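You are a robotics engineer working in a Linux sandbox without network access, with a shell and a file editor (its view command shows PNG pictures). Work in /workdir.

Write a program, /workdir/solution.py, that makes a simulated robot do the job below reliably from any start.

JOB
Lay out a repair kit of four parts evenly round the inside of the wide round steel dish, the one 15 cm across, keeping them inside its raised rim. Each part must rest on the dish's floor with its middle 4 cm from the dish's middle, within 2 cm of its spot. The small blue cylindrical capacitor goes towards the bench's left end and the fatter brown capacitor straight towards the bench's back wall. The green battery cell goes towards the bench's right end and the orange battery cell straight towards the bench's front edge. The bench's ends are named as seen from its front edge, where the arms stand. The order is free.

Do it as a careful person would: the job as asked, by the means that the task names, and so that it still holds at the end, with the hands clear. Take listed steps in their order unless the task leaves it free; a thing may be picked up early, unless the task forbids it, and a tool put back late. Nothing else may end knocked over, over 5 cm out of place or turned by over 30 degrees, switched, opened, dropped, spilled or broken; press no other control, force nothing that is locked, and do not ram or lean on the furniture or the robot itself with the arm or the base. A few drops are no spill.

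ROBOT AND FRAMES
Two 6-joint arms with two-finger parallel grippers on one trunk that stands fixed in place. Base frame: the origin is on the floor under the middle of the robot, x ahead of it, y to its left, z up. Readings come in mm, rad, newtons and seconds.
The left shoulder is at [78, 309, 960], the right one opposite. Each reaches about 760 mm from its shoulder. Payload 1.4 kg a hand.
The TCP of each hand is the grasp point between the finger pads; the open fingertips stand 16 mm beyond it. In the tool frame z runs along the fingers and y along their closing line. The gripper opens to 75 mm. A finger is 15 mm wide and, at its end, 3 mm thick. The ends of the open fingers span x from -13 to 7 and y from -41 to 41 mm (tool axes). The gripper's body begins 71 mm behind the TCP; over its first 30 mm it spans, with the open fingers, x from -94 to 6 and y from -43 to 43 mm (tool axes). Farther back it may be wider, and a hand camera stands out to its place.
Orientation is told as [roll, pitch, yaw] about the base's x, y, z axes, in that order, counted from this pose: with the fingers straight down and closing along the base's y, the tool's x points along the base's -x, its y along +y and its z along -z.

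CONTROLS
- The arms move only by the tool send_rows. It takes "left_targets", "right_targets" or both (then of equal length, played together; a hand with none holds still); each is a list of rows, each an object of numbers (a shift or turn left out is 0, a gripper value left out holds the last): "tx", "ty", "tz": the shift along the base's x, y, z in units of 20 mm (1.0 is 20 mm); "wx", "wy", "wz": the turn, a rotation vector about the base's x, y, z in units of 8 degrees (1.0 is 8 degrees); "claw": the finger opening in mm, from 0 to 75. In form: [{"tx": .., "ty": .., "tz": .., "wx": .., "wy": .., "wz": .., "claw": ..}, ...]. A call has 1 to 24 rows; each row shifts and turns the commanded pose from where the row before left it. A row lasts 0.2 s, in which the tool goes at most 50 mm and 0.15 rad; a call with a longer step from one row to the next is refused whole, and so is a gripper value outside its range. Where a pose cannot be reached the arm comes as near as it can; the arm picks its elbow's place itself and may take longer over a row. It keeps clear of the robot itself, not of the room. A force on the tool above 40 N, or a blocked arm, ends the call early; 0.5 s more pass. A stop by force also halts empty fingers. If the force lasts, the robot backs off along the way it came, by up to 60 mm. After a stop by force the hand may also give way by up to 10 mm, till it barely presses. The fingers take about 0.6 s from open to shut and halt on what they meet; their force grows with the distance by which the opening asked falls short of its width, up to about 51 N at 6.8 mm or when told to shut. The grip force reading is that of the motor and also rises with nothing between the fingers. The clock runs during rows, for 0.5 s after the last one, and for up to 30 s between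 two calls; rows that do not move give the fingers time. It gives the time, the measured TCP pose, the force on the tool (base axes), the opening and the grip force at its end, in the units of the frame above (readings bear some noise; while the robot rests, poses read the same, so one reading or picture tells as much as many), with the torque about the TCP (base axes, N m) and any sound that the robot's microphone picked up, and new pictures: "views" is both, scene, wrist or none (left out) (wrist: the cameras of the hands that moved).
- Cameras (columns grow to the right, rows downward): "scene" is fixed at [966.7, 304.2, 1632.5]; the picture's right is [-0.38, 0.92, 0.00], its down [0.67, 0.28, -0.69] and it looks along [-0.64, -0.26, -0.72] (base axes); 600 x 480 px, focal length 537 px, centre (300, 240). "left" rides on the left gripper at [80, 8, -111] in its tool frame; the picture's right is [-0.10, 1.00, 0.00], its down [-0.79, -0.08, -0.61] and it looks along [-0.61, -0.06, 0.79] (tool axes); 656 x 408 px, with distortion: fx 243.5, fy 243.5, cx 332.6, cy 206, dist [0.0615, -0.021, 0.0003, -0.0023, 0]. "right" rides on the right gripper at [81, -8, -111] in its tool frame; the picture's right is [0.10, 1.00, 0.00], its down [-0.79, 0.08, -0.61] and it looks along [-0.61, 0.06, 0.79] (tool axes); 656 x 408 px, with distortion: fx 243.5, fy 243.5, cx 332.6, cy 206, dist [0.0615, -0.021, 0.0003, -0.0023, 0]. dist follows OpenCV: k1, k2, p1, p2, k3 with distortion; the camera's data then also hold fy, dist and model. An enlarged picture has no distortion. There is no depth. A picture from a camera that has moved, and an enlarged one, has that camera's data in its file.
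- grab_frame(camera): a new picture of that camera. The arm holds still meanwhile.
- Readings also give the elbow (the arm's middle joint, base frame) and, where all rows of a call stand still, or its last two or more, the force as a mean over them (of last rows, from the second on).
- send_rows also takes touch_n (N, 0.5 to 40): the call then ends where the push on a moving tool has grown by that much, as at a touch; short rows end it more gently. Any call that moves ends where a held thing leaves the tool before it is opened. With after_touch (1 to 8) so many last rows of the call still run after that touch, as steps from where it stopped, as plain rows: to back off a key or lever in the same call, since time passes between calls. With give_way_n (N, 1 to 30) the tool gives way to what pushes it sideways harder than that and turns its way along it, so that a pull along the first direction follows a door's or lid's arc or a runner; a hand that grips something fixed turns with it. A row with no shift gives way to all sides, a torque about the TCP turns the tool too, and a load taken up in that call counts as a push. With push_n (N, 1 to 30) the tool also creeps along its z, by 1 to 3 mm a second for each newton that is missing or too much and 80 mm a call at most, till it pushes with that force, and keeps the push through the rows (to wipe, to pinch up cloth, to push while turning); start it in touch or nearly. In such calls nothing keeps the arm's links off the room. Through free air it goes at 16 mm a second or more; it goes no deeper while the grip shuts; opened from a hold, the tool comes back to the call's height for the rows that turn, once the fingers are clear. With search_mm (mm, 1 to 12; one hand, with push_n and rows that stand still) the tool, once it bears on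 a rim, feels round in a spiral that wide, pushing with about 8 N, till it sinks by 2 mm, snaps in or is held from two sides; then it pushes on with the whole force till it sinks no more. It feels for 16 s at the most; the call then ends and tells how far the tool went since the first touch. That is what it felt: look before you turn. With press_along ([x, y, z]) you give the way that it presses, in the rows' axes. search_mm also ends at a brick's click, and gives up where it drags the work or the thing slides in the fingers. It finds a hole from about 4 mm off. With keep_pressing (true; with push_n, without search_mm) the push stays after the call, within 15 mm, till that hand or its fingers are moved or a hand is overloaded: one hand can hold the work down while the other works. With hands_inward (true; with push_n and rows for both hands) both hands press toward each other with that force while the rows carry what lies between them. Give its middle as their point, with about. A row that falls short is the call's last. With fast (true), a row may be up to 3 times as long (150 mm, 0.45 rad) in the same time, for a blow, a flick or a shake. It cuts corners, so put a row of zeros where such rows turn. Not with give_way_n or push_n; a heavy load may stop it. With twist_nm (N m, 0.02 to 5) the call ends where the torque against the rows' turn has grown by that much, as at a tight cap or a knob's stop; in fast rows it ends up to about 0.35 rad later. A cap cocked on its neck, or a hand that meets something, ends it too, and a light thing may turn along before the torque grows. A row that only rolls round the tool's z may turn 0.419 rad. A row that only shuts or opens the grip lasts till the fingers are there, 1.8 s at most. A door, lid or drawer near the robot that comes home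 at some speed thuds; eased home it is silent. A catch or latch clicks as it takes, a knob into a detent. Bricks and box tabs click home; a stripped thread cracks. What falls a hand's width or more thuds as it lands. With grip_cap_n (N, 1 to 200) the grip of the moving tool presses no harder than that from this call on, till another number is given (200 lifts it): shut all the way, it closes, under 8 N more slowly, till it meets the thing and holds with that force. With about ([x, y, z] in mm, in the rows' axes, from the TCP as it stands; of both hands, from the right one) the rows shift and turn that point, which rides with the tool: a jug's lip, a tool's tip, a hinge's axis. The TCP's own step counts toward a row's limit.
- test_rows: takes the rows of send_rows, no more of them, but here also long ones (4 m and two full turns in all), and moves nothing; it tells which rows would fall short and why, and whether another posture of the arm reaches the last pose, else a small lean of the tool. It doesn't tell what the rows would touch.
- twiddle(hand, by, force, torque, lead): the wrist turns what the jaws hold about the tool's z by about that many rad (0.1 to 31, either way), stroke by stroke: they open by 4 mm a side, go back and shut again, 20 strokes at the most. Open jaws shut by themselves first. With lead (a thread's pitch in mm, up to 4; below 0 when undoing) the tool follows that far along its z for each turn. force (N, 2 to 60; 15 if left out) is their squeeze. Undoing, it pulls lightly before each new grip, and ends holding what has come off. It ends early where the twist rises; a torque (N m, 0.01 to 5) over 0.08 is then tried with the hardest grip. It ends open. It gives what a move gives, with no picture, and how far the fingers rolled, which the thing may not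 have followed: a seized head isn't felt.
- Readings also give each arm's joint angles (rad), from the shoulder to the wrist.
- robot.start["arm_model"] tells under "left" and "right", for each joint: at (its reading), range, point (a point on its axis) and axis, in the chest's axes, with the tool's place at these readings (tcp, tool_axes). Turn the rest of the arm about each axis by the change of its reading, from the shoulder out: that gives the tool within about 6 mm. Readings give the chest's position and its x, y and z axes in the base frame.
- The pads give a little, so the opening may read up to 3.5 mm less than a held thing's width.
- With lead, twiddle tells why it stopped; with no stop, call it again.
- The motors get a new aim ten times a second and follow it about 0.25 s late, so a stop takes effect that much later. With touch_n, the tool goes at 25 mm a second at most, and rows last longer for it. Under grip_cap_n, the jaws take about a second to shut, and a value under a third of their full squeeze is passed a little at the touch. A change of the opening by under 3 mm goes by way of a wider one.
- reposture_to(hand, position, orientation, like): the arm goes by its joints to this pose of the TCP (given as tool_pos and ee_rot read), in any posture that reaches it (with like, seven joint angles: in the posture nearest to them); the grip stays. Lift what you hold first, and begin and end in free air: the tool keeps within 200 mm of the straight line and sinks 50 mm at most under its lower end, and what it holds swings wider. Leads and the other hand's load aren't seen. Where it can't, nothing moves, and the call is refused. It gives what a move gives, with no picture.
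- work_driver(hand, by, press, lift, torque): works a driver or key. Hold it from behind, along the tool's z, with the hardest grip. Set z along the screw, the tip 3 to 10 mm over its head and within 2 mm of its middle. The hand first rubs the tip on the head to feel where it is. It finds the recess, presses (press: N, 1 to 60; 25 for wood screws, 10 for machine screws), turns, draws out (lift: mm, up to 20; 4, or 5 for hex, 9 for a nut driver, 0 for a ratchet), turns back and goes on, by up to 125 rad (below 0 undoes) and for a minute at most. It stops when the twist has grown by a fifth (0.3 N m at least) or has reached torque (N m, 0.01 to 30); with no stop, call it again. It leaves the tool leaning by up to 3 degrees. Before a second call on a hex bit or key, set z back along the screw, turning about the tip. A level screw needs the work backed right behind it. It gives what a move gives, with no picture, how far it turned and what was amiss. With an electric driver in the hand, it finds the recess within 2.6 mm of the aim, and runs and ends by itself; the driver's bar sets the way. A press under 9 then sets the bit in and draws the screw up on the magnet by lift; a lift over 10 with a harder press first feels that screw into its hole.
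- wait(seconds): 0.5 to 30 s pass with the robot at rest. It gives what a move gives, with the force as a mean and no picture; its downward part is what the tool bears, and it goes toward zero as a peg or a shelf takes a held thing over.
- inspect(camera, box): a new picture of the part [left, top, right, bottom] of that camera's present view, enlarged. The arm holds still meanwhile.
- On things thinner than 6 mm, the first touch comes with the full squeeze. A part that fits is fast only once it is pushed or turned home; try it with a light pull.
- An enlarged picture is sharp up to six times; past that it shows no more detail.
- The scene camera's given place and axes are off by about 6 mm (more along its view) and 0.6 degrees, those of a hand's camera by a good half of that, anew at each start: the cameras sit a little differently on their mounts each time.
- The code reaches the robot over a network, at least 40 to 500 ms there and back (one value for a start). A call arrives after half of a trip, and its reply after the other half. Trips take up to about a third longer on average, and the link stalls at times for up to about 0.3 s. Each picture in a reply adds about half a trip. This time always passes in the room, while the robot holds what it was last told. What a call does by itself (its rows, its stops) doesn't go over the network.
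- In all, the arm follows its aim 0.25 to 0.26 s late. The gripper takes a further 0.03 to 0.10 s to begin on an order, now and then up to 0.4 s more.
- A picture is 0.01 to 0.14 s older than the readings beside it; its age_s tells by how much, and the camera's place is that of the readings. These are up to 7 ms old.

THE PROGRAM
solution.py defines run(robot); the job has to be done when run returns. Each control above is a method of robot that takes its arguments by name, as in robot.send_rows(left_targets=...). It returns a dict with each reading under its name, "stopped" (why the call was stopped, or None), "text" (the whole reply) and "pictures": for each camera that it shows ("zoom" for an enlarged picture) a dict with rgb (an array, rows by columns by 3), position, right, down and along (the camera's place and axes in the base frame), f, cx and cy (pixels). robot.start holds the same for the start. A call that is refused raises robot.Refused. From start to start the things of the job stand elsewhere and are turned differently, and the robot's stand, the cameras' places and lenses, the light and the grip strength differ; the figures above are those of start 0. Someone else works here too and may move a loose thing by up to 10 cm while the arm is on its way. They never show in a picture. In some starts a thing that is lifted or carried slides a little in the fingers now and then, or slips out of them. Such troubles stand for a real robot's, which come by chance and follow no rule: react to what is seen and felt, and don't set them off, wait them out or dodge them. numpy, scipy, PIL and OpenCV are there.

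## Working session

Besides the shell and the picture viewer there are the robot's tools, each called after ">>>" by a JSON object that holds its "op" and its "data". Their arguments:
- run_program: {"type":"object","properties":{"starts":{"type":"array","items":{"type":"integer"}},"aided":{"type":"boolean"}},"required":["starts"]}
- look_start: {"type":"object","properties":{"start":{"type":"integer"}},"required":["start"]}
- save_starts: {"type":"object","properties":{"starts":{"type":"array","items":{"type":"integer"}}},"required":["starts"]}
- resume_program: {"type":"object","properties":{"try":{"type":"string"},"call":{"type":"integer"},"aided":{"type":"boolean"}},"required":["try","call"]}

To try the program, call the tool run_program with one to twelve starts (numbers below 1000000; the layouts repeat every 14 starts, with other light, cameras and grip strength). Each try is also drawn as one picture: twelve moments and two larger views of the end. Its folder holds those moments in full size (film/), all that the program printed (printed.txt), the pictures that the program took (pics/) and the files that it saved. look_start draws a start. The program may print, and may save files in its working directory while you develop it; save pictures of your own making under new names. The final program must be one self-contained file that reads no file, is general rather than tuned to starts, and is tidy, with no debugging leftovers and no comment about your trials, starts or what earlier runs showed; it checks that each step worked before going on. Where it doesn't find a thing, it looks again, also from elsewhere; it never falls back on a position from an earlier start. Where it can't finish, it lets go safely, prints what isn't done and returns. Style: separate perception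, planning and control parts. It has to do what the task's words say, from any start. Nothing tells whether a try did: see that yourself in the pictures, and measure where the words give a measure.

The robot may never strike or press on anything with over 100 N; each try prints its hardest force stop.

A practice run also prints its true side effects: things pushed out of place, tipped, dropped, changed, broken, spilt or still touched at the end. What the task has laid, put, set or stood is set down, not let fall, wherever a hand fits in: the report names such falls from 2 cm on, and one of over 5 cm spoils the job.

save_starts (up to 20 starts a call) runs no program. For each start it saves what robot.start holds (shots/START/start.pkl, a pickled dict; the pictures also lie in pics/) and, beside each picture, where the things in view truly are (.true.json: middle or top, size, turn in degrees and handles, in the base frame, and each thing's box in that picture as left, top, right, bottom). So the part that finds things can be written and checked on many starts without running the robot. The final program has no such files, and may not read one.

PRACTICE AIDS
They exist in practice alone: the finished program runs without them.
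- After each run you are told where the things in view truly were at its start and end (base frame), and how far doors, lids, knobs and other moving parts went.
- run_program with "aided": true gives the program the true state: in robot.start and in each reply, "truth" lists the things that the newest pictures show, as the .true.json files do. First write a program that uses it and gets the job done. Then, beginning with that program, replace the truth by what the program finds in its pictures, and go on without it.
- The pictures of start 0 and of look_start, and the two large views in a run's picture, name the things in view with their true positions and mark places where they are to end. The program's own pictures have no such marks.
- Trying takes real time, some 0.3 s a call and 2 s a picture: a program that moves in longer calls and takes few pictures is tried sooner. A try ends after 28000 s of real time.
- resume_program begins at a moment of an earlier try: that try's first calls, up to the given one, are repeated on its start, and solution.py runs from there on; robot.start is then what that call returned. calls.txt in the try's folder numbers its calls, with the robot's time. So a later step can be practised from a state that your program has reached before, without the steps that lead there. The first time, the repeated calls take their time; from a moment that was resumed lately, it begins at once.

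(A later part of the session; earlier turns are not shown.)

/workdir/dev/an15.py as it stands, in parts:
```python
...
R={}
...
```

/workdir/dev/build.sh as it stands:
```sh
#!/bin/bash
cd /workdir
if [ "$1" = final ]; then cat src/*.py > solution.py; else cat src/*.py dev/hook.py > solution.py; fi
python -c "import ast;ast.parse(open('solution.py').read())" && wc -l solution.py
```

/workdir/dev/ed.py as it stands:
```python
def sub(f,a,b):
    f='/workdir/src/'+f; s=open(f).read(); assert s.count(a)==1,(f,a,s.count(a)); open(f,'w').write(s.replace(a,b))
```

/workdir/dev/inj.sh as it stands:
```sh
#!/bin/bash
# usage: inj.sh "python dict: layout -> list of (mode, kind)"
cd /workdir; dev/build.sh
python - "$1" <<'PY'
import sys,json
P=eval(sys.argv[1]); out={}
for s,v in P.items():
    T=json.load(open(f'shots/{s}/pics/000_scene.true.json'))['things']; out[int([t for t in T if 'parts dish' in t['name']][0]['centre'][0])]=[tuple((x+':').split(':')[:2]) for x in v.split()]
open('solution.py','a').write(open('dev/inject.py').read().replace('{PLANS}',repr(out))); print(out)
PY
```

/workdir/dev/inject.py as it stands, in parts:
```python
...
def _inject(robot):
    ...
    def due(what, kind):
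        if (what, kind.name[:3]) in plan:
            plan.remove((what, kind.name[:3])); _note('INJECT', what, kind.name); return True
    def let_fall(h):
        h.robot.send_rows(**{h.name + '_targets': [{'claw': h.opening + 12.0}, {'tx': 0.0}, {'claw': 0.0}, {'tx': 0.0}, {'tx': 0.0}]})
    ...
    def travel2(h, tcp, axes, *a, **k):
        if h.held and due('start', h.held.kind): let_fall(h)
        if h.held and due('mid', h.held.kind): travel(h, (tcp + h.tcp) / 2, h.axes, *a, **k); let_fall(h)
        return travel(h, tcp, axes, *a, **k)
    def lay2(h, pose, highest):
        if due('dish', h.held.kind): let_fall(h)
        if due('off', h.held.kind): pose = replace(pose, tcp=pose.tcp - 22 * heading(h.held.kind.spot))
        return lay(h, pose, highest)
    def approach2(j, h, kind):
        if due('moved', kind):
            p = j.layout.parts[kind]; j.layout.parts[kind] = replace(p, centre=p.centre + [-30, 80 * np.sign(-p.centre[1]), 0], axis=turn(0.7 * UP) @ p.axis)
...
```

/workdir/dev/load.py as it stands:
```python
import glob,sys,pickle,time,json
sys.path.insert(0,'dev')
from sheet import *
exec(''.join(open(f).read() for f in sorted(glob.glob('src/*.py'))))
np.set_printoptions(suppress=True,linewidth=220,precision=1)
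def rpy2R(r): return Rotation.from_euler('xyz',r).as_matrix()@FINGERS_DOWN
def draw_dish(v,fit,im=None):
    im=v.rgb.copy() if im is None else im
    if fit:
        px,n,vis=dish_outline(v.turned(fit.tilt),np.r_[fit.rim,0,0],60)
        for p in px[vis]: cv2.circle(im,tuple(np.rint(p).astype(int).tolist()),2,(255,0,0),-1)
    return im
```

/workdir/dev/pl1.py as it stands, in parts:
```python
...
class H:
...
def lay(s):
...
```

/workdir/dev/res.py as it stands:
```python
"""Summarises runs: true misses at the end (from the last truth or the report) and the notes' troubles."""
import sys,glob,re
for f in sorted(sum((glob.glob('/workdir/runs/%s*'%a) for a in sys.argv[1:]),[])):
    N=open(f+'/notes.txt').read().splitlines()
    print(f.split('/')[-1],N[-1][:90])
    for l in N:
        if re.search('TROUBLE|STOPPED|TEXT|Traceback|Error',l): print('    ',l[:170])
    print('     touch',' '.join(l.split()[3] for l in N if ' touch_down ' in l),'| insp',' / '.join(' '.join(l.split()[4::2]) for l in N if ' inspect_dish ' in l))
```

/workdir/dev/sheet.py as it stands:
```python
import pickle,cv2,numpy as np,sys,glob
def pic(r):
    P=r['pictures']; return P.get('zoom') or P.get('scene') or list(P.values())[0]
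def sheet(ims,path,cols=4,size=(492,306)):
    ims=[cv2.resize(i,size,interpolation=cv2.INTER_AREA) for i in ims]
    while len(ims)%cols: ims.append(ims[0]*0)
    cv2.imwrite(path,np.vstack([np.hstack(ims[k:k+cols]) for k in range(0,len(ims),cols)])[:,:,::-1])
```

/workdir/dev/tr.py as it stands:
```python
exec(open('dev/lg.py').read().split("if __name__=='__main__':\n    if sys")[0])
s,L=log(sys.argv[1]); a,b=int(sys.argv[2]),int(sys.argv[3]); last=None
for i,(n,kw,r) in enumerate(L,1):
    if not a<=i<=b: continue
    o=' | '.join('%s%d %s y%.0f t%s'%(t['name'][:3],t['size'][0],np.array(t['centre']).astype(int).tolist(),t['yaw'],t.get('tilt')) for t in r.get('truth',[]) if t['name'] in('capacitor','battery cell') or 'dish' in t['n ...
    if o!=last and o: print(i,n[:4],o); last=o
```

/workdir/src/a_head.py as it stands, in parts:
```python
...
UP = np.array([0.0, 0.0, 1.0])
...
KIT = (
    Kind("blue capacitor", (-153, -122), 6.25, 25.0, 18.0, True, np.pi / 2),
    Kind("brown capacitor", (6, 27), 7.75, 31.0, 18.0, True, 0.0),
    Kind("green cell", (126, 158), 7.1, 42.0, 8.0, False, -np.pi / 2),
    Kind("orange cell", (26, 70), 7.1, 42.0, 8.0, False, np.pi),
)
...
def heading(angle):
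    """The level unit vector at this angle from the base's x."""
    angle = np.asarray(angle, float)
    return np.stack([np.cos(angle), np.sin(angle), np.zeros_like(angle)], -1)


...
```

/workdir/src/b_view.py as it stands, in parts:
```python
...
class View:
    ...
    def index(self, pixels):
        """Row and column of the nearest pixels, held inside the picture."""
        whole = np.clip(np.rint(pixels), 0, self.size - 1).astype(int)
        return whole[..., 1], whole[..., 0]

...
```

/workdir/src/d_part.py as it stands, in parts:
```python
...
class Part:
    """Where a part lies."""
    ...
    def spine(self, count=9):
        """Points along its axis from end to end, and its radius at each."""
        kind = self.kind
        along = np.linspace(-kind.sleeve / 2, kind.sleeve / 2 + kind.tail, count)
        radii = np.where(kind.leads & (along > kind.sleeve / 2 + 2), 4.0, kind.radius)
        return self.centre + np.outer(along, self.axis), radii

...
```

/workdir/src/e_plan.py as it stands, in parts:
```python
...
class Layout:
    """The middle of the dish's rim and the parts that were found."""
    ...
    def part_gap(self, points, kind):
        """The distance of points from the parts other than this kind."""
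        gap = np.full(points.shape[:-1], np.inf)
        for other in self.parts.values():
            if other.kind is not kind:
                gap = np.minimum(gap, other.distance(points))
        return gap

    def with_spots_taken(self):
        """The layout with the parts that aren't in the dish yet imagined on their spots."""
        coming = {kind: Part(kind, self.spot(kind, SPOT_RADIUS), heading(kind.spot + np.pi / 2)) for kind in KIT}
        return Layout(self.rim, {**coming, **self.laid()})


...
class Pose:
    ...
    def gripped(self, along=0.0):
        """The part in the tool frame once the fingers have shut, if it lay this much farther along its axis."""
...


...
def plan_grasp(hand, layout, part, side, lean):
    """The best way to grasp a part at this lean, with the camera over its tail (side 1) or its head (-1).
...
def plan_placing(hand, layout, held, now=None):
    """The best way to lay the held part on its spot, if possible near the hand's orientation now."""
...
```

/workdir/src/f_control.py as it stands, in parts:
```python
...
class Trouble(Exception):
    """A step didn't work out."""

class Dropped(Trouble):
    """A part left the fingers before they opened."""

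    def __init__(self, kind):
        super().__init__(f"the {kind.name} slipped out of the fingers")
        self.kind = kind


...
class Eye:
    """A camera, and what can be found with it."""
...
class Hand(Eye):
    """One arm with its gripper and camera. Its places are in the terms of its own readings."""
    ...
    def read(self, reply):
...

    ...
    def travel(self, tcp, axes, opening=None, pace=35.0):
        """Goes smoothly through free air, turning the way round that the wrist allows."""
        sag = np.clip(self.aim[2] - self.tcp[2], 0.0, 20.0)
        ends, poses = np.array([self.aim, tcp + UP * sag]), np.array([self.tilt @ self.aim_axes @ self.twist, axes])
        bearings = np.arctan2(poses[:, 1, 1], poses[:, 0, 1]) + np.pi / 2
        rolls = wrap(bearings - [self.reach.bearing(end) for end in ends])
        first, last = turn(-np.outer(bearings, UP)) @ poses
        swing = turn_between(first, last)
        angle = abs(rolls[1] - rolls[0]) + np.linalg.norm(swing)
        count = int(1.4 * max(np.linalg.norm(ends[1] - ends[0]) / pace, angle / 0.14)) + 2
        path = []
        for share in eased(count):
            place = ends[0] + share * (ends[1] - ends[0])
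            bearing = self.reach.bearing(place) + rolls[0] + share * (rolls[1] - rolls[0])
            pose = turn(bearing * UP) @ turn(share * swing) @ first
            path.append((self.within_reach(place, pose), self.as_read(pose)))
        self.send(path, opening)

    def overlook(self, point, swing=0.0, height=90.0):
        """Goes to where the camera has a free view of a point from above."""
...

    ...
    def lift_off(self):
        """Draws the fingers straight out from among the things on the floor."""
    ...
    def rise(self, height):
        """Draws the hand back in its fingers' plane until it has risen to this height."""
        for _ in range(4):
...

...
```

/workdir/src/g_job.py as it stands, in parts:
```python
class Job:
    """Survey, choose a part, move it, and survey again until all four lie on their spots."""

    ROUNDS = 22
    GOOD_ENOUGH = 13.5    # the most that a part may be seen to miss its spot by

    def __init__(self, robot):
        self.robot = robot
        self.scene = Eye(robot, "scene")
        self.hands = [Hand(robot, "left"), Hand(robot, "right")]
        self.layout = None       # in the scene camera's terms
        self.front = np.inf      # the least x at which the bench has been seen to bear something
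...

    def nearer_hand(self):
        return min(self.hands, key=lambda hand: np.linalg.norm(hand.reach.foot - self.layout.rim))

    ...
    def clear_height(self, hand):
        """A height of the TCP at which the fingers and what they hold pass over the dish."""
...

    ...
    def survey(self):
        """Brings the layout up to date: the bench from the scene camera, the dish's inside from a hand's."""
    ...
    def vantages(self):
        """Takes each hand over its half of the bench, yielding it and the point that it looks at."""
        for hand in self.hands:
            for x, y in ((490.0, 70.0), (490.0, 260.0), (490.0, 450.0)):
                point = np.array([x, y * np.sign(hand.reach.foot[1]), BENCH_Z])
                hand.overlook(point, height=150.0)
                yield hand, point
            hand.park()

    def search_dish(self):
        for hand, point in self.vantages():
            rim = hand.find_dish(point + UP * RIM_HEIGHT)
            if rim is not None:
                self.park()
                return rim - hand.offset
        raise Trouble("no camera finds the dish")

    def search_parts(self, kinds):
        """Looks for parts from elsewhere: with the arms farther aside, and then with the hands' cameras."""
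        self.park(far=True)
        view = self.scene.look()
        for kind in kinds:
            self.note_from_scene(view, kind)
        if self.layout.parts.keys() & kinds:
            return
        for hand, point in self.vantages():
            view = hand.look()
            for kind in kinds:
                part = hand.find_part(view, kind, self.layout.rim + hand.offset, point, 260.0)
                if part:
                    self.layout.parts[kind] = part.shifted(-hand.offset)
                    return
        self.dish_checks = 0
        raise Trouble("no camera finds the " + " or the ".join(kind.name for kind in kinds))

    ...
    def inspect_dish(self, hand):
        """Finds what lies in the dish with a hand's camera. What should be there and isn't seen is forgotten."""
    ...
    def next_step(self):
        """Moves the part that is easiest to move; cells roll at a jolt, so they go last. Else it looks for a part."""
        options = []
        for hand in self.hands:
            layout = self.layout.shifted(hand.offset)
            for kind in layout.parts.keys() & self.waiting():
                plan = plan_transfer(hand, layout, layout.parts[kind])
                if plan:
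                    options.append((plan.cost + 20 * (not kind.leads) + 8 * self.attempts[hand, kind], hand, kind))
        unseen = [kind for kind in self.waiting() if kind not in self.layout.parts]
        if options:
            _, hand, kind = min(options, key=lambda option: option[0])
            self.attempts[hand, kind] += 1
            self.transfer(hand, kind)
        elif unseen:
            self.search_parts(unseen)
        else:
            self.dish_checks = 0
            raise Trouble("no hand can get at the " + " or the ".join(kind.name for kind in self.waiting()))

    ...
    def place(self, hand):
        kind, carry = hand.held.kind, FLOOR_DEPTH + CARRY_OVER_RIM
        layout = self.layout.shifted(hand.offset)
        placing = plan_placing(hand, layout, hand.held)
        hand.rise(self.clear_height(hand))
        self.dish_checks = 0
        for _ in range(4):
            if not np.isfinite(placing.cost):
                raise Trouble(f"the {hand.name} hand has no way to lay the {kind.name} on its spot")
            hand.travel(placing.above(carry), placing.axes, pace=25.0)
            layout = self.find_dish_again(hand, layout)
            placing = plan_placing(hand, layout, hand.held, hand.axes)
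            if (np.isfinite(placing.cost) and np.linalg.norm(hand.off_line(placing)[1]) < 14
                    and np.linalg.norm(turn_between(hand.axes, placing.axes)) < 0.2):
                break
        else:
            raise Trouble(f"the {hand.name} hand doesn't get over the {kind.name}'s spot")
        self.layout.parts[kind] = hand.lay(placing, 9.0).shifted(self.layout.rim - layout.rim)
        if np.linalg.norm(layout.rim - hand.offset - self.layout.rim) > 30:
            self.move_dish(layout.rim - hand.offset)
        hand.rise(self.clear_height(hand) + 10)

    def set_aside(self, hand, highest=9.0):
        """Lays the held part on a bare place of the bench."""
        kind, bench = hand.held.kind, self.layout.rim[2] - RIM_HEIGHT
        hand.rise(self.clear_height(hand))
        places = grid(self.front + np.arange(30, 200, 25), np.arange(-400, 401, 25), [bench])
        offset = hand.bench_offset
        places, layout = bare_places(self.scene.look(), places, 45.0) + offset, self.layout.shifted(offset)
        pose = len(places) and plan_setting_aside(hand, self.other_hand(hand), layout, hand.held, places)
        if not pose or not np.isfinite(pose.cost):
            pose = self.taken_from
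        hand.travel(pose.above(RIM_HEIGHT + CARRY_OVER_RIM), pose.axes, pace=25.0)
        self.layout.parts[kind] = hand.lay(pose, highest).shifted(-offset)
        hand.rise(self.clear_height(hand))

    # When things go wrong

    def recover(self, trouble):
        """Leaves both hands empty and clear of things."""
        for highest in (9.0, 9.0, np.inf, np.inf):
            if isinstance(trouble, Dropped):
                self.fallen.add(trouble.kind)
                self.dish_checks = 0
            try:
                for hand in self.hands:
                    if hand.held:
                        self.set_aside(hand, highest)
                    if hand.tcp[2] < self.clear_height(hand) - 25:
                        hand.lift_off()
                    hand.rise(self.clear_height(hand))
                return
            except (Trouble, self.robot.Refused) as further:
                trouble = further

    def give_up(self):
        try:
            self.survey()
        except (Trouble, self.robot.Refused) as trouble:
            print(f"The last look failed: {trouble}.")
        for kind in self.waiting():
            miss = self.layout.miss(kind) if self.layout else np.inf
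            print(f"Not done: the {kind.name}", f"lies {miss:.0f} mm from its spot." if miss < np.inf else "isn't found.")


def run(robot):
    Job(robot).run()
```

View /workdir/dev/a.png

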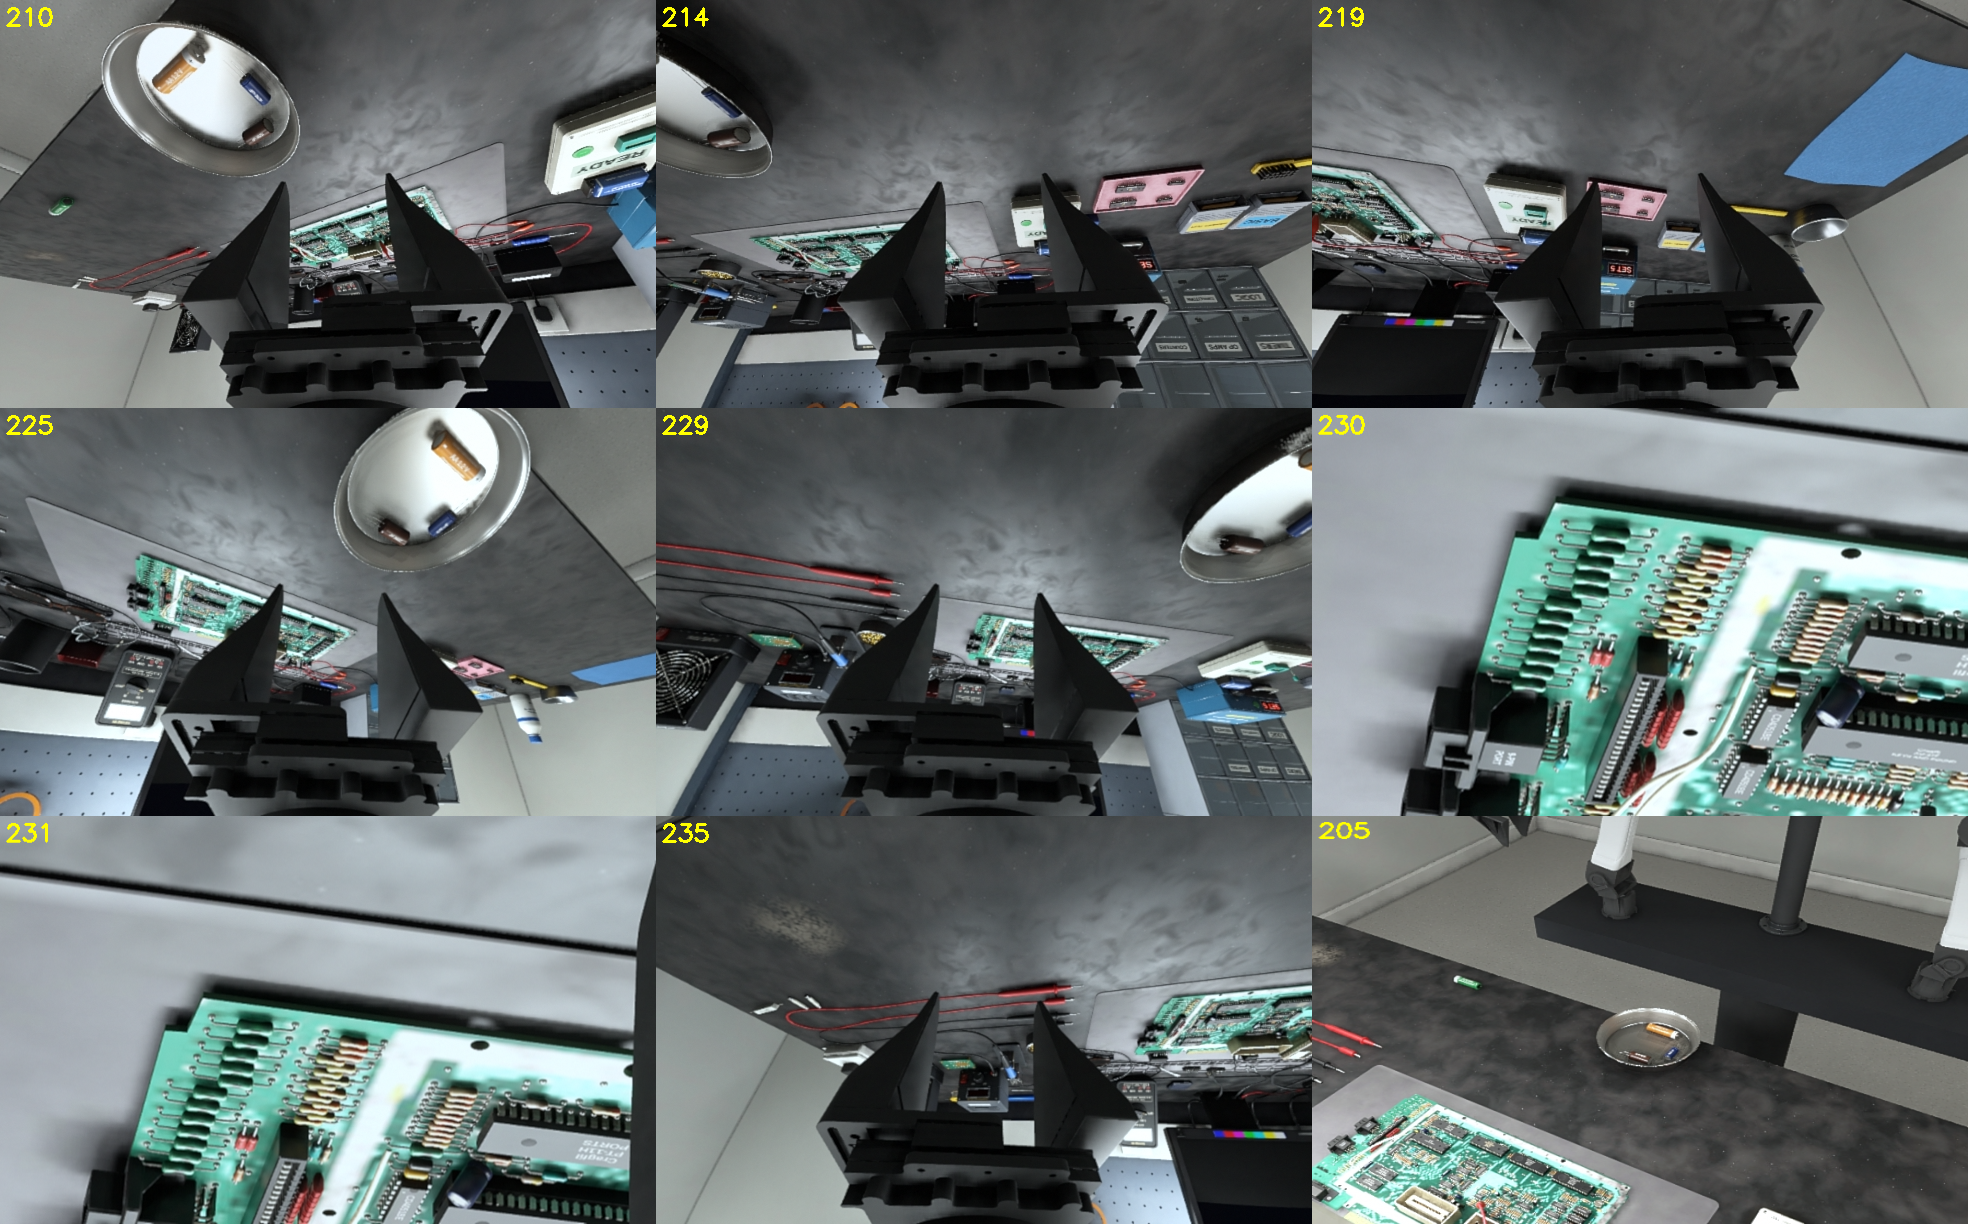

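```bash
cd /workdir && cat > dev/an40.py <<'EOF'
exec(open('dev/load.py').read())
import re
for f in sorted(glob.glob('data/ev_*.p')):
    ev,TR=pickle.load(open(f,'rb')); out=[]
    for n,i0,i1,d in ev:
        if n=='inspect_dish' and len(d['parts'])>1:
            L=Layout(d['rim'],{KIT[k]:Part(KIT[k],c,a,s) for k,c,a,s in d['parts']})
            out.append('%.0f'%min((L.part_gap(p.spine()[0],k)-p.spine()[1]).min() for k,p in L.parts.items()))
    print(f[8:-2],out)
L=Layout(0,{KIT[0]:Part(KIT[0],np.array([562.3,112.1,867.8]),np.array([1,-.1,0]),True),KIT[3]:Part(KIT[3],np.array([0,0,0.]),UP)})
EOF
python dev/an40.py; sed -n '/^29[0-9] /p;/^30[0-9] /p' runs/009_start9/notes.txt | cut -c1-120; python dev/tr.py 009_start9 280 300 | cut -c1-200 | tail -5
```

```text
010_start11 ['14', '6', '6', '6']
010_start12 ['14', '7', '6', '5']
010_start13 ['14', '13', '2', '4']
010_start3 ['19', '7', '7', '7']
010_start8 ['17', '3', '4', '5']
010_start9 ['6', '7', '9', '7']
011_start20 ['12', '11', '6', '6']
011_start21 ['24', '7', '6', '6']
011_start22 ['13', '8', '9', '8']
011_start24 ['18', '14', '3', '5']
011_start26 ['11', '12', '4', '4']
011_start28 ['11', '10', '9', '9']
011_start29 ['2', '4', '5', '3']
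011_start30 ['11', '10', '2', '3']
291 t392 release  | right [516.9  68.  884.2] [-140.   -8.   38.] o24.8
292 t394 lift_off  | right [519.   69.4 903.8] [-140.   -8.   37.] o24.8
293 t395 rise  | right [520.8  66.4 937.6] [-140.   -8.   37.] o24.8
294 t397 travel  | right [460.9  -6.2 980.3] [-144.   -0.   20.] o59.2
295 t397 find_dish <dish [558.5  69.7 889.5] tilt[-0.8 -0.  -0. ] s0.89> 
297 t397 recognise_part <blu [562.3 112.1 867.8] ax[1.0, -0.1, 0.0] m1.29 1> 
298 t397 recognise_part <blu [562.3 112.5 867.8] ax[0.99, -0.1, -0.0] m1.29 1> 
299 t397 recognise_part <blu [562.5 112.6 867.8] ax[0.99, -0.11, -0.0] m1.29 1> 
300 t397 recognise_part <bro [610.6  60.1 869.3] ax[-0.1, 0.99, 0.0] m1.40 1> 
301 t397 recognise_part <gre [574.1  29.3 868.6] ax[-0.99, 0.15, 0.0] m1.58 1> 
302 t397 recognise_part <ora [543.6  87.3 868.6] ax[-0.77, -0.64, -0.0] m1.82 1> 
302 t397 inspect_dish  blu 10 bro 12 gre 12 ora 27
303 t408 travel  | right [ 224.6 -436.6 1016.8] [140.   0.  10.] o59.2
304 t408 find_dish <dish [560.3  71.3 888.7] tilt[ 0. -0. -0.] s0.95> 
305 t408 find_dish <dish [556.8  76.  883.3] tilt[-0. -0. -0.] s0.97> 
305 t408 survey  blu 10 bro 12 gre 12 ora 27
306 t415 travel  | left [521.4  68.9 955.8] [-141.    7.   26.] o31.6
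307 t415 find_dish <dish [554.2  61.  895.8] tilt[-0.7  0.9 -0. ] s0.83> 
309 t415 recognise_part <ora [538.8  78.7 874.9] ax[-0.78, -0.63, -0.0] m1.86 1> 
309 t415 approach <side 1 lean 26 True <pose [531.3  74.1 886.2] [-141.    6.   26.] o31 c0.4>> 
286 send cap43 [567, 109, 870] y-4 t0 | ste150 [555, 69, 871] y-90 t0 | cap49 [602, 68, 872] y95 t45 | bat50 [565, 29, 871] y170 t0 | bat50 [534, 82, 872] y-138 t24
287 send cap43 [567, 110, 870] y-6 t0 | ste150 [555, 69, 871] y-90 t0 | cap49 [602, 68, 872] y95 t45 | bat50 [565, 29, 871] y170 t0 | bat50 [535, 83, 872] y-138 t24
288 send cap43 [567, 110, 870] y-8 t0 | ste150 [555, 69, 871] y-90 t0 | cap49 [602, 68, 872] y95 t45 | bat50 [565, 29, 871] y170 t0 | bat50 [537, 84, 872] y-138 t24
289 send cap43 [567, 110, 870] y-8 t0 | ste150 [555, 69, 871] y-90 t0 | cap49 [602, 68, 872] y95 t45 | bat50 [565, 29, 871] y170 t0 | bat50 [536, 84, 872] y-138 t24
290 send cap43 [567, 110, 870] y-8 t0 | ste150 [555, 69, 871] y-90 t0 | cap49 [602, 68, 872] y95 t45 | bat50 [565, 29, 871] y170 t0 | bat50 [536, 84, 871] y-140 t30
```

```bash
cd /workdir && python - <<'EOF'
exec(open('/workdir/dev/ed.py').read())
f='f_control.py'
sub(f,'''        sag = np.clip(self.aim[2] - self.tcp[2], 0.0, 20.0)
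        ends, poses = np.array([self.aim, tcp + UP * sag]), np.array([self.tilt @ self.aim_axes @ self.twist, axes])
''','''        lag = np.clip(self.aim - self.tcp, -20.0, 20.0)
        if np.linalg.norm(tcp - self.tcp) > 40:
            lag = UP * max(lag[2], 0.0)    # only the sag lasts through a long way
        ends, poses = np.array([self.aim, tcp + lag]), np.array([self.tilt @ self.aim_axes @ self.twist, axes])
''')
sub(f,'''class Dropped(Trouble):''','''class Stuck(Trouble):
    """There is no step left to try."""


class Dropped(Trouble):''')
f='e_plan.py'
sub(f,'''    def with_spots_taken(self):''','''    def overlap(self, kind):
        """How far a part reaches over or under its neighbours."""
        spine, thickness = self.parts[kind].spine()
        return np.max(thickness - self.part_gap(spine, kind))

    def with_spots_taken(self):''')
f='g_job.py'
s=open('/workdir/src/'+f).read()
a=s.index('    ROUNDS = 22'); b=s.index('    def nearer_hand')
s=s[:a]+'''    ROUNDS = 26
    DEAD_ENDS = 3

    def __init__(self, robot):
        self.robot = robot
        self.scene = Eye(robot, "scene")
        self.hands = [Hand(robot, "left"), Hand(robot, "right")]
        self.layout = None           # in the scene camera's terms
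        self.front = np.inf          # the least x at which the bench has been seen to bear something
        self.dish_checks = 2         # how often a hand's camera has looked into the dish since anything happened there
        self.fallen = set()          # parts that have fallen and are to be set down properly wherever they lie
        self.attempts = Counter()    # by hand and kind
        self.layings = Counter()     # by kind
        self.troubles = []           # those since a part was last laid in the dish
        self.taken_from = None       # the pose at which the held part was picked up

    def run(self):
        for _ in range(self.ROUNDS):
            if self.attempt(self.work_round):
                print("All four parts lie on their spots.")
                return
            if sum(isinstance(trouble, Stuck) for trouble in self.troubles) >= self.DEAD_ENDS:
                break
        self.give_up()

    def work_round(self):
        """Tells whether the job is done, and else takes it a step on."""
        self.free_hands()
        self.survey()
        if not self.waiting() and self.dish_checks < 2:
            self.inspect_dish(self.nearer_hand())
            self.survey()
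        if not self.waiting():
            return True
        self.next_step()
        return False

    def waiting(self):
        return [kind for kind in KIT if not self.is_done(kind)]

    def is_done(self, kind):
        """A part is laid anew if it misses its spot by much; one that keeps doing so is given more leeway."""
        if self.layout is None or kind in self.fallen:
            return False
        leeway = np.interp(self.layings[kind], [1, 3], [12.0, 16.0])
        return self.layout.miss(kind) <= leeway and self.layout.overlap(kind) < 4

'''+s[b:]
a=s.index('    # When things go wrong'); b=s.index('def run(robot)')
s=s[:a]+'''    # When things go wrong

    def attempt(self, step):
        """The result of a step, or None if it ran into trouble."""
        try:
            return step()
        except (Trouble, self.robot.Refused) as trouble:
            print(f"Setback: {trouble}.")
            self.troubles.append(trouble)
            if isinstance(trouble, Dropped):
                self.fallen.add(trouble.kind)
                self.dish_checks = 0
            return None

    def free_hands(self):
        """Leaves both hands empty and clear of things."""
        for hand in self.hands:
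            if hand.held:
                self.set_aside(hand, 9.0 if len(self.troubles) < 3 else np.inf)
            if hand.tcp[2] < self.clear_height(hand) - 25:
                hand.lift_off()
            hand.rise(self.clear_height(hand))
        return True

    def give_up(self):
        if any(self.attempt(self.free_hands) for _ in range(4)):
            self.attempt(self.survey)
        for kind in self.waiting():
            miss = self.layout.miss(kind) if self.layout else np.inf
            state = f"isn't set down properly, {miss:.0f} mm from its spot" if miss < np.inf else "isn't found"
            print(f"Not done: the {kind.name} {state}.")


'''+s[b:]
open('/workdir/src/'+f,'w').write(s)
sub(f,'''                hand.overlook(point, height=150.0)''','''                hand.overlook(point - 85 * heading(0.0), height=150.0)''')
sub(f,'raise Trouble("no camera finds the dish")','raise Stuck("no camera finds the dish")')
sub(f,'raise Trouble("no camera finds the " +','raise Stuck("no camera finds the " +')
sub(f,'raise Trouble("no hand can get at','raise Stuck("no hand can get at')
sub(f,'''        if np.linalg.norm(layout.rim - hand.offset - self.layout.rim) > 30:''','''        self.layings[kind] += 1
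        self.troubles.clear()
        if np.linalg.norm(layout.rim - hand.offset - self.layout.rim) > 30:''')
sub(f,'def set_aside(self, hand, highest=9.0):','def set_aside(self, hand, highest=9.0):')
EOF
sed -i "s/^_trace(Job, 'recover'.*/_attempt = Job.attempt\ndef _att(j, step):\n    n = len(j.troubles); r = _attempt(j, step)\n    if r is None and j.troubles: _note('TROUBLE', j.troubles[-1])\n    return r\nJob.attempt = _att/" dev/hook.py; tail -15 dev/hook.py; cat dev/pl3.py
```

```text
for _n in ('survey', 'inspect_dish'): _trace(Job, _n, lambda j, *a: j.layout and ' '.join('%s %.0f' % (k.name[:3], j.layout.miss(k)) for k in KIT))
_attempt = Job.attempt
def _att(j, step):
    n = len(j.troubles); r = _attempt(j, step)
    if r is None and j.troubles: _note('TROUBLE', j.troubles[-1])
    return r
Job.attempt = _att
_run = run
def run(robot):
    t0 = _time.process_time()
    try: _run(_Rec(robot))
    except Exception: _note(_tb.format_exc()); print(_tb.format_exc()[-400:])
    print('calls', len(_LOG), 'time', _T[0], 'cpu %.0f' % (_time.process_time() - t0))
    open('notes.txt', 'w').write('\n'.join(_OUT) + '\n')
    _pickle.dump((_pack(robot.start), _LOG), open('log.pkl', 'wb'))
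exec(open('dev/pl1.py').read().split("if __name__=='__main__':\n  d,L")[0].replace(",0,True)",",True)"))
if __name__=='__main__':
  for s in range(14):
    d,L=lay(s); o=[];t0=time.time()
    for k in KIT:
        P=[(plan_transfer(H(d,side),L,L.parts[k]),side) for side in('left','right')]
        p,side=min((x for x in P if x[0]),key=lambda x:x[0].cost); pl=plan_placing(H(d,side),L,p.grasp.gripped())
        o.append('%s %s%+d l%d g%s o%.0f p%s c%.0f+%.0f%s'%(k.name[:3],side[0],p.side,np.degrees(p.lean)+.5,ang(p.grasp.axes,p.lean)[1],p.grasp.opening-2*k.radius,ang(pl.axes,p.lean),p.grasp.cost,pl.cost,'' if p.direct else ' DETOUR'))
    print(s,' | '.join(o),'%.1fs'%(time.time()-t0))
```

```bash
cd /workdir && cat dev/pl1.py | head -30; cat > dev/pl4.py <<'EOF'
exec(open('dev/pl1.py').read().split("if __name__=='__main__':\n  d,L")[0].replace(",0,True)",",True)"))
d,L=lay(0); Hs=[H(d,s) for s in('left','right')]
def helds(k):
    out=[]
    for side in(1,-1):
        for deg in(14,20,26,32,37):
            p=Part(k,np.array([480.,300,850+k.radius]),heading(-np.pi/2),True)
            g=plan_grasp(Hs[0],Layout(np.array([500.,-200,892]),{}),p,side,np.radians(deg)); out.append(g.gripped())
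    return out
HE={k:helds(k) for k in KIT}
for x in range(int(sys.argv[1]),int(sys.argv[2]),25):
    row=[]
    for y in range(0,241,60):
        Lay=Layout(np.array([x,y,892.]),{})
        row.append(' '.join('%3.0f'%min(plan_placing(h,Lay,he).cost for h in Hs for he in HE[k][::1]) for k in KIT))
    print(x,' | '.join(row),flush=True)
EOF
(OMP_NUM_THREADS=1 python dev/pl4.py 590 700 > /tmp/a1 & OMP_NUM_THREADS=1 python dev/pl4.py 350 426 > /tmp/a2; wait); cat /tmp/a2 /tmp/a1
```

```text
exec(open('dev/an7.py').read().split("if __name__")[0])
from kin import Kin
class H:
    def __init__(s,d,side): s.reach=Reach(d,side); s.side=side
    def margin(s,t,a): return s.reach.margin(t,a)
def lay(s):
    d=pickle.load(open(f'shots/{s}/start.pkl','rb'))
    T=json.load(open(f'shots/{s}/pics/000_scene.true.json'))['things']
    D=[np.array(t['centre']) for t in T if 'dish' in t['name']][0]+[0,0,21]
    P={}
    for k in KIT:
        c=np.array([t for t in T if kind_of(T,t) is k][0]['centre']); c[2]=850+k.radius
        P[k]=Part(k,c+[0,k.tail/2,0],np.array([0,-1.,0]),0,True)
    return d,Layout(D,P)
def ang(R,lean):
    Q=R@hand_axes(0,0,lean).T
    return np.degrees([np.arctan2(Q[1,0],Q[0,0]),np.arctan2(Q[2,1],Q[2,2])]).round().astype(int)
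if __name__=='__main__':
  d,L=lay(0); rng=np.random.default_rng(0)
  for side in('left','right'):
    h=H(d,side); k=Kin(d,side); bad=0
    for i in range(150):
        p=np.r_[rng.uniform(250,680),rng.uniform(-100,500)*(1 if side=='left' else -1),rng.uniform(860,1050)]
        R=hand_axes(rng.uniform(1,5.2),rng.uniform(-.4,.4),rng.uniform(0,.6))
        m=h.margin(p,R); q,e=k.ik(p,R)
        if (m>2 and e>2) or (m<-2 and e<0.5): bad+=1; print(side,m,e,p,q)
    print('bad',bad)
  for s in range(14):
    d,L=lay(s); o=[];t0=time.time()
    for k in KIT:
350   0   0   0   0 |   0   0   0   0 |   0   0   0   0 |   0   0   0   0 |   0   0   0   0
375   0   0   0   0 |   0   0   0   0 |   0   0   0   0 |   0   0   0   0 |   0   0   0   0
400   0   0   0   0 |   0   0   0   0 |   0   0   0   0 |   0   0   0   0 |   0   0   0   0
425   0   0   0   0 |   0   0   0   0 |   0   0   0   0 |   0   0   0   0 |   0   0   0   0
590   3   6   3   6 |   1   4   2   4 |   0   2   0   3 |   0   2   0   2 |   0   2   0   2
615   6  12   7  10 |   2   6   4   6 |   0   4   1   5 |   0   3   0   4 |   0   3   0   3
640  10 inf  12  16 |   6  12   7   9 |   3   7   4   7 |   1   6   2   6 |   0   5   1   6
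665  19 inf  21  25 |  10 inf  16  16 |   6  14   7  10 |   4  10   5   8 |   3   8   3   7
690 inf inf inf inf |  19 inf inf  27 |  10 inf  17  19 |   7 inf   9  14 |   6  17   7  11
```

```bash
cd /workdir && python - <<'EOF'
s=open('dev/inject.py').read()
s=s.replace("        if h.held and due('mid', h.held.kind): travel(h, (tcp + h.tcp) / 2, h.axes, *a, **k); let_fall(h)\n","""        if h.held and due('mid', h.held.kind):
            real = h.robot
            class Once:
                def send_rows(s, **kw):
                    h.robot = real; R = kw[h.name + '_targets']; R[len(R) // 2 - 2]['claw'] = h.opening + 12.0; R[len(R) // 2 + 1]['claw'] = 0.0
                    return real.send_rows(**kw)
            h.robot = Once()
""")
s=s.replace("        if due('off', h.held.kind)","        if due('onto', h.held.kind): pose = replace(pose, tcp=pose.tcp + 16 * heading(h.held.kind.spot + np.pi / 2) - 6 * heading(h.held.kind.spot))\n        if due('off', h.held.kind)")
open('dev/inject.py','w').write(s)
EOF
dev/inj.sh "{6:'hidden:gre onto:gre',11:'mid:blu dish:bro',13:'mid:bro mid:ora',2:'mid:gre mid:blu',10:'hidden:blu dish:ora',1:'start:bro onto:ora'}"
```

```text
1529 solution.py
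{434: [('hidden', 'gre'), ('onto', 'gre')], 486: [('mid', 'blu'), ('dish', 'bro')], 525: [('mid', 'bro'), ('mid', 'ora')], 509: [('mid', 'gre'), ('mid', 'blu')], 564: [('hidden', 'blu'), ('dish', 'ora')], 499: [('start', 'bro'), ('onto', 'ora')]}
```

>>> {"op": "run_program", "data": {"starts": [6,11,13,2,10,1], "aided": true}}

```text
start 6: the program ran to its end; ended at 585 s after 361 calls; force stops 0; side effects: none; picture: runs/013_start6/film.png
truly, at the start (base frame, mm): capacitor middle [465.0, 205.0, 856.0], turned -90.0 degrees; steel parts dish middle [434.0, -14.0, 871.0], turned -90.0 degrees; capacitor middle [603.0, 193.0, 858.0], turned -90.0 degrees; battery cell middle [423.0, -374.0, 857.0], turned -90.0 degrees; battery cell middle [592.0, -359.0, 857.0], turned -90.0 degrees; blue wiping cloth middle [474.0, 728.0, 851.0]; windowed chip middle [653.0, 428.0, 859.0], turned -92.0 degrees; spare memory chip middle [652.0, 485.0, 858.0], turned -95.0 degrees; chip tray middle [672.0, 450.0, 854.0], turned -90.0 degrees; tester socket lever middle [685.0, 339.0, 901.0], turned to 0.0 degrees (shut 0.0, open 85.0); windowed chip middle [691.0, 428.0, 859.0], turned -87.0 degrees; flux brush middle [642.0, 650.0, 860.0], turned -86.0 degrees; spare memory chip middle [692.0, 485.0, 858.0], turned -86.0 degrees
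truly, at the end (base frame, mm): capacitor middle [432.0, 26.0, 870.0], turned 10.0 degrees; steel parts dish middle [435.0, -15.0, 871.0], turned -90.0 degrees; capacitor middle [470.0, -12.0, 872.0], turned -90.0 degrees; battery cell middle [431.0, -55.0, 871.0], turned -10.0 degrees; battery cell middle [389.0, -10.0, 871.0], turned 91.0 degrees; red test probe middle [634.0, -416.0, 856.0], turned -90.0 degrees
truly, parts that move: tester socket lever turns from 0 (shut) to 85 (open) degrees: 0 at the start, 0 to 0 on the way, 0 at the end; colour trimmer turns from 0 (shut) to 240 (open) degrees: 40 at the start, 40 to 40 on the way, 40 at the end; test key slides from 0 (shut) to 2 (open) mm: -0 at the start, -0 to -0 on the way, -0 at the end
All four parts lie on their spots.
calls 361 time 583.1 cpu 107

start 11: the program ran to its end; ended at 528 s after 380 calls; force stops 0; side effects: none; picture: runs/013_start11/film.png
truly, at the start (base frame, mm): capacitor middle [441.0, 247.0, 856.0], turned -90.0 degrees; steel parts dish middle [486.0, -29.0, 871.0], turned -90.0 degrees; capacitor middle [548.0, 196.0, 858.0], turned -90.0 degrees; battery cell middle [526.0, -332.0, 857.0], turned -90.0 degrees; battery cell middle [632.0, -323.0, 857.0], turned -90.0 degrees; blue wiping cloth middle [524.0, 728.0, 851.0]
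truly, at the end (base frame, mm): capacitor middle [486.0, 12.0, 870.0], turned 177.0 degrees; steel parts dish middle [486.0, -29.0, 871.0], turned -90.0 degrees; capacitor middle [528.0, -26.0, 872.0], turned -91.0 degrees; battery cell middle [483.0, -69.0, 871.0], turned -1.0 degrees; battery cell middle [443.0, -29.0, 871.0], turned 89.0 degrees
truly, parts that move: test key slides from 0 (shut) to 2 (open) mm: -0 at the start, -0 to -0 on the way, -0 at the end; colour trimmer turns from 0 (shut) to 240 (open) degrees: 40 at the start, 40 to 40 on the way, 40 at the end; tester socket lever turns from 0 (shut) to 85 (open) degrees: 0 at the start, 0 to 0 on the way, 0 at the end
Setback: the blue capacitor slipped out of the fingers.
Setback: the brown capacitor slipped out of the fingers.
All four parts lie on their spots.
calls 380 time 526.6 cpu 123

start 13: the program ran to its end; ended at 547 s after 376 calls; force stops 0; side effects: none; picture: runs/013_start13/film.png
truly, at the start (base frame, mm): capacitor middle [398.0, 266.0, 856.0], turned -90.0 degrees; steel parts dish middle [525.0, 28.0, 871.0], turned -90.0 degrees; capacitor middle [553.0, 223.0, 858.0], turned -90.0 degrees; battery cell middle [458.0, -280.0, 857.0], turned -90.0 degrees; battery cell middle [594.0, -271.0, 857.0], turned -90.0 degrees
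truly, at the end (base frame, mm): capacitor middle [522.0, 70.0, 870.0], turned 179.0 degrees; steel parts dish middle [525.0, 28.0, 871.0], turned -90.0 degrees; capacitor middle [569.0, 19.0, 872.0], turned -80.0 degrees; battery cell middle [526.0, -12.0, 871.0], turned -170.0 degrees; battery cell middle [491.0, 27.0, 871.0], turned -90.0 degrees; red test probe middle [634.0, -366.0, 856.0], turned -90.0 degrees
truly, parts that move: colour trimmer turns from 0 (shut) to 240 (open) degrees: 40 at the start, 40 to 40 on the way, 40 at the end; test key slides from 0 (shut) to 2 (open) mm: -0 at the start, -0 to -0 on the way, -0 at the end; tester socket lever turns from 0 (shut) to 85 (open) degrees: 0 at the start, 0 to 0 on the way, 0 at the end
Setback: the brown capacitor slipped out of the fingers.
Setback: the orange cell slipped out of the fingers.
All four parts lie on their spots.
calls 376 time 546.0 cpu 122

start 2: the program ran to its end; ended at 558 s after 381 calls; force stops 0; side effects: none; picture: runs/013_start2/film.png
truly, at the start (base frame, mm): capacitor middle [531.0, 266.0, 856.0], turned -90.0 degrees; steel parts dish middle [509.0, 93.0, 871.0], turned -90.0 degrees; capacitor middle [591.0, 318.0, 858.0], turned -90.0 degrees; battery cell middle [428.0, -263.0, 857.0], turned -90.0 degrees; battery cell middle [603.0, -262.0, 857.0], turned -90.0 degrees; blue wiping cloth middle [474.0, 828.0, 851.0]; windowed chip middle [653.0, 528.0, 859.0], turned -92.0 degrees
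truly, at the end (base frame, mm): capacitor middle [500.0, 133.0, 870.0], turned 178.0 degrees; steel parts dish middle [509.0, 93.0, 871.0], turned -90.0 degrees; capacitor middle [549.0, 93.0, 872.0], turned 110.0 degrees; battery cell middle [510.0, 54.0, 871.0], turned -20.0 degrees; battery cell middle [473.0, 94.0, 871.0], turned -91.0 degrees
truly, parts that move: colour trimmer turns from 0 (shut) to 240 (open) degrees: 40 at the start, 40 to 40 on the way, 40 at the end; test key slides from 0 (shut) to 2 (open) mm: -0 at the start, -0 to -0 on the way, -0 at the end; tester socket lever turns from 0 (shut) to 85 (open) degrees: 0 at the start, 0 to 0 on the way, 0 at the end
Setback: the blue capacitor slipped out of the fingers.
Setback: the green cell slipped out of the fingers.
All four parts lie on their spots.
calls 381 time 556.7 cpu 129

start 10: the program ran to its end; ended at 733 s after 441 calls; force stops 0; side effects: none; picture: runs/013_start10/film.png
truly, at the start (base frame, mm): capacitor middle [484.0, 230.0, 856.0], turned -90.0 degrees; steel parts dish middle [564.0, 29.0, 871.0], turned -90.0 degrees; capacitor middle [557.0, 205.0, 858.0], turned -90.0 degrees; battery cell middle [391.0, -283.0, 857.0], turned -90.0 degrees; battery cell middle [476.0, -265.0, 857.0], turned -90.0 degrees; blue wiping cloth middle [474.0, 778.0, 851.0]; windowed chip middle [653.0, 478.0, 859.0], turned -92.0 degrees; spare memory chip middle [652.0, 535.0, 858.0], turned -95.0 degrees; chip tray middle [672.0, 500.0, 854.0], turned -90.0 degrees; tester socket lever middle [685.0, 389.0, 901.0], turned to 0.0 degrees (shut 0.0, open 85.0)
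truly, at the end (base frame, mm): capacitor middle [562.0, 69.0, 870.0], turned -168.0 degrees; steel parts dish middle [564.0, 29.0, 871.0], turned -90.0 degrees; capacitor middle [609.0, 29.0, 872.0], turned -64.0 degrees; battery cell middle [560.0, -11.0, 871.0], turned -162.0 degrees; battery cell middle [523.0, 33.0, 871.0], turned 111.0 degrees; red test probe middle [634.0, -366.0, 856.0], turned -90.0 degrees
truly, parts that move: tester socket lever turns from 0 (shut) to 85 (open) degrees: 0 at the start, 0 to 0 on the way, 0 at the end; colour trimmer turns from 0 (shut) to 240 (open) degrees: 40 at the start, 40 to 40 on the way, 40 at the end; test key slides from 0 (shut) to 2 (open) mm: -0 at the start, -0 to -0 on the way, -0 at the end
Setback: the orange cell slipped out of the fingers.
All four parts lie on their spots.
calls 441 time 730.5 cpu 130

start 1: the program ran to its end; ended at 637 s after 388 calls; force stops 0; side effects: none; picture: runs/013_start1/film.png
truly, at the start (base frame, mm): capacitor middle [491.0, 282.0, 856.0], turned -90.0 degrees; steel parts dish middle [499.0, -81.0, 871.0], turned -90.0 degrees; capacitor middle [519.0, 393.0, 858.0], turned -90.0 degrees; battery cell middle [468.0, -274.0, 857.0], turned -90.0 degrees; battery cell middle [596.0, -253.0, 857.0], turned -90.0 degrees; windowed chip middle [653.0, 528.0, 859.0], turned -92.0 degrees; tester socket lever middle [685.0, 440.0, 901.0], turned to 0.0 degrees (shut 0.0, open 85.0); chip tray middle [672.0, 550.0, 854.0], turned -90.0 degrees
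truly, at the end (base frame, mm): capacitor middle [500.0, -37.0, 870.0], turned 145.0 degrees; steel parts dish middle [501.0, -81.0, 871.0], turned -91.0 degrees; capacitor middle [545.0, -80.0, 872.0], turned 99.0 degrees; battery cell middle [499.0, -119.0, 871.0], turned 176.0 degrees; battery cell middle [460.0, -78.0, 871.0], turned -65.0 degrees
truly, parts that move: tester socket lever turns from 0 (shut) to 85 (open) degrees: 0 at the start, 0 to 0 on the way, 0 at the end; test key slides from 0 (shut) to 2 (open) mm: -0 at the start, -0 to -0 on the way, -0 at the end; eraser timer dial turns from 0 (shut) to 270 (open) degrees: 0 at the start, 0 to 0 on the way, 0 at the end
Setback: the brown capacitor slipped out of the fingers.
All four parts lie on their spots.
calls 388 time 634.9 cpu 123
```

```bash
cd /workdir && python dev/res.py 013 | cut -c1-260; for r in 1 6 10; do python dev/tr.py 013_start$r 1 500 | grep -o "^[0-9]* \|ste150 \[[0-9, -]*\] y-[0-9]* t[0-9]*" | tr -d '\n' | sed 's/\(t[0-9]\)/\1\n/g' | awk '{k=$(NF-4) $(NF-3) $(NF-2) $(NF-1) $NF; if(k!=l) print $(NF-6),k; l=k}' | tr '\n' ';'; echo; done
```

```text
013_start1 388 t635 survey  blu 2 bro 8 gre 3 ora 1
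     110 t184 TROUBLE the brown capacitor slipped out of the fingers
     touch -6.13 1.29 -1.86 1.65 -1.24 -2.27 0.64 0.97 2.94 0.69 -1.43 -1.22 | insp 5 477 155 218 / 5 477 156 219 / 2 3 156 219 / 2 6 3 218 / 2 5 3 16 / 2 5 1 3 / 2 8 3 1
013_start10 441 t730 survey  blu 1 bro 5 gre 5 ora 6
     186 t318 TROUBLE the orange cell slipped out of the fingers
     touch -1.16 0.25 -4.15 0.77 -0.75 -0.07 1.94 0.77 0.08 -0.82 -3.44 -0.66 | insp inf 7 322 298 / inf 9 1 298 / inf 4 4 16 / inf 78 4 5 / inf 6 4 5 / 1 5 5 6 / 1 5 5 6
013_start11 380 t527 survey  blu 2 bro 7 gre 2 ora 3
     40 t64 TROUBLE the blue capacitor slipped out of the fingers
     88 t136 TROUBLE the brown capacitor slipped out of the fingers
     touch -3.30 -2.65 2.42 -0.41 3.98 -1.15 -7.11 0.62 0.20 3.44 0.79 | insp 150 231 269 351 / 150 19 269 351 / 150 6 269 351 / 2 9 269 351 / 2 8 2 351 / 3 8 2 3 / 2 7 2 3
013_start13 376 t546 survey  blu 2 bro 6 gre 2 ora 7
     96 t143 TROUBLE the brown capacitor slipped out of the fingers
     285 t414 TROUBLE the orange cell slipped out of the fingers
     touch -3.52 2.25 2.00 0.14 -0.41 -4.98 0.54 -0.21 2.34 0.74 -0.50 | insp 1 200 276 318 / 2 149 276 318 / 1 8 276 318 / 1 8 1 318 / 2 6 2 218 / 2 7 1 7 / 2 6 2 7
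013_start2 381 t557 survey  blu 6 bro 5 gre 4 ora 5
     38 t66 TROUBLE the blue capacitor slipped out of the fingers
     212 t317 TROUBLE the green cell slipped out of the fingers
     touch 0.87 -0.32 -1.84 3.20 1.39 -7.67 -2.44 -0.74 7.77 2.08 -0.43 | insp 89 231 328 378 / 89 6 328 378 / 4 6 327 378 / 5 5 223 378 / 8 3 3 378 / 5 6 4 6 / 6 5 4 5
013_start6 361 t583 survey  blu 7 bro 7 gre 5 ora 7
     touch -3.11 -1.27 4.46 0.66 -0.98 0.28 1.89 2.38 -1.02 -0.10 | insp 5 245 inf 396 / 5 4 inf 396 / 6 5 inf 6 / 7 5 20 6 / 6 8 4 6 / 7 7 5 7
1 [564,29,871]y-90t0;
1 [434,-14,871]y-90t0;328 [435,-15,871]y-90t0;
1 [564,29,871]y-90t0;
```

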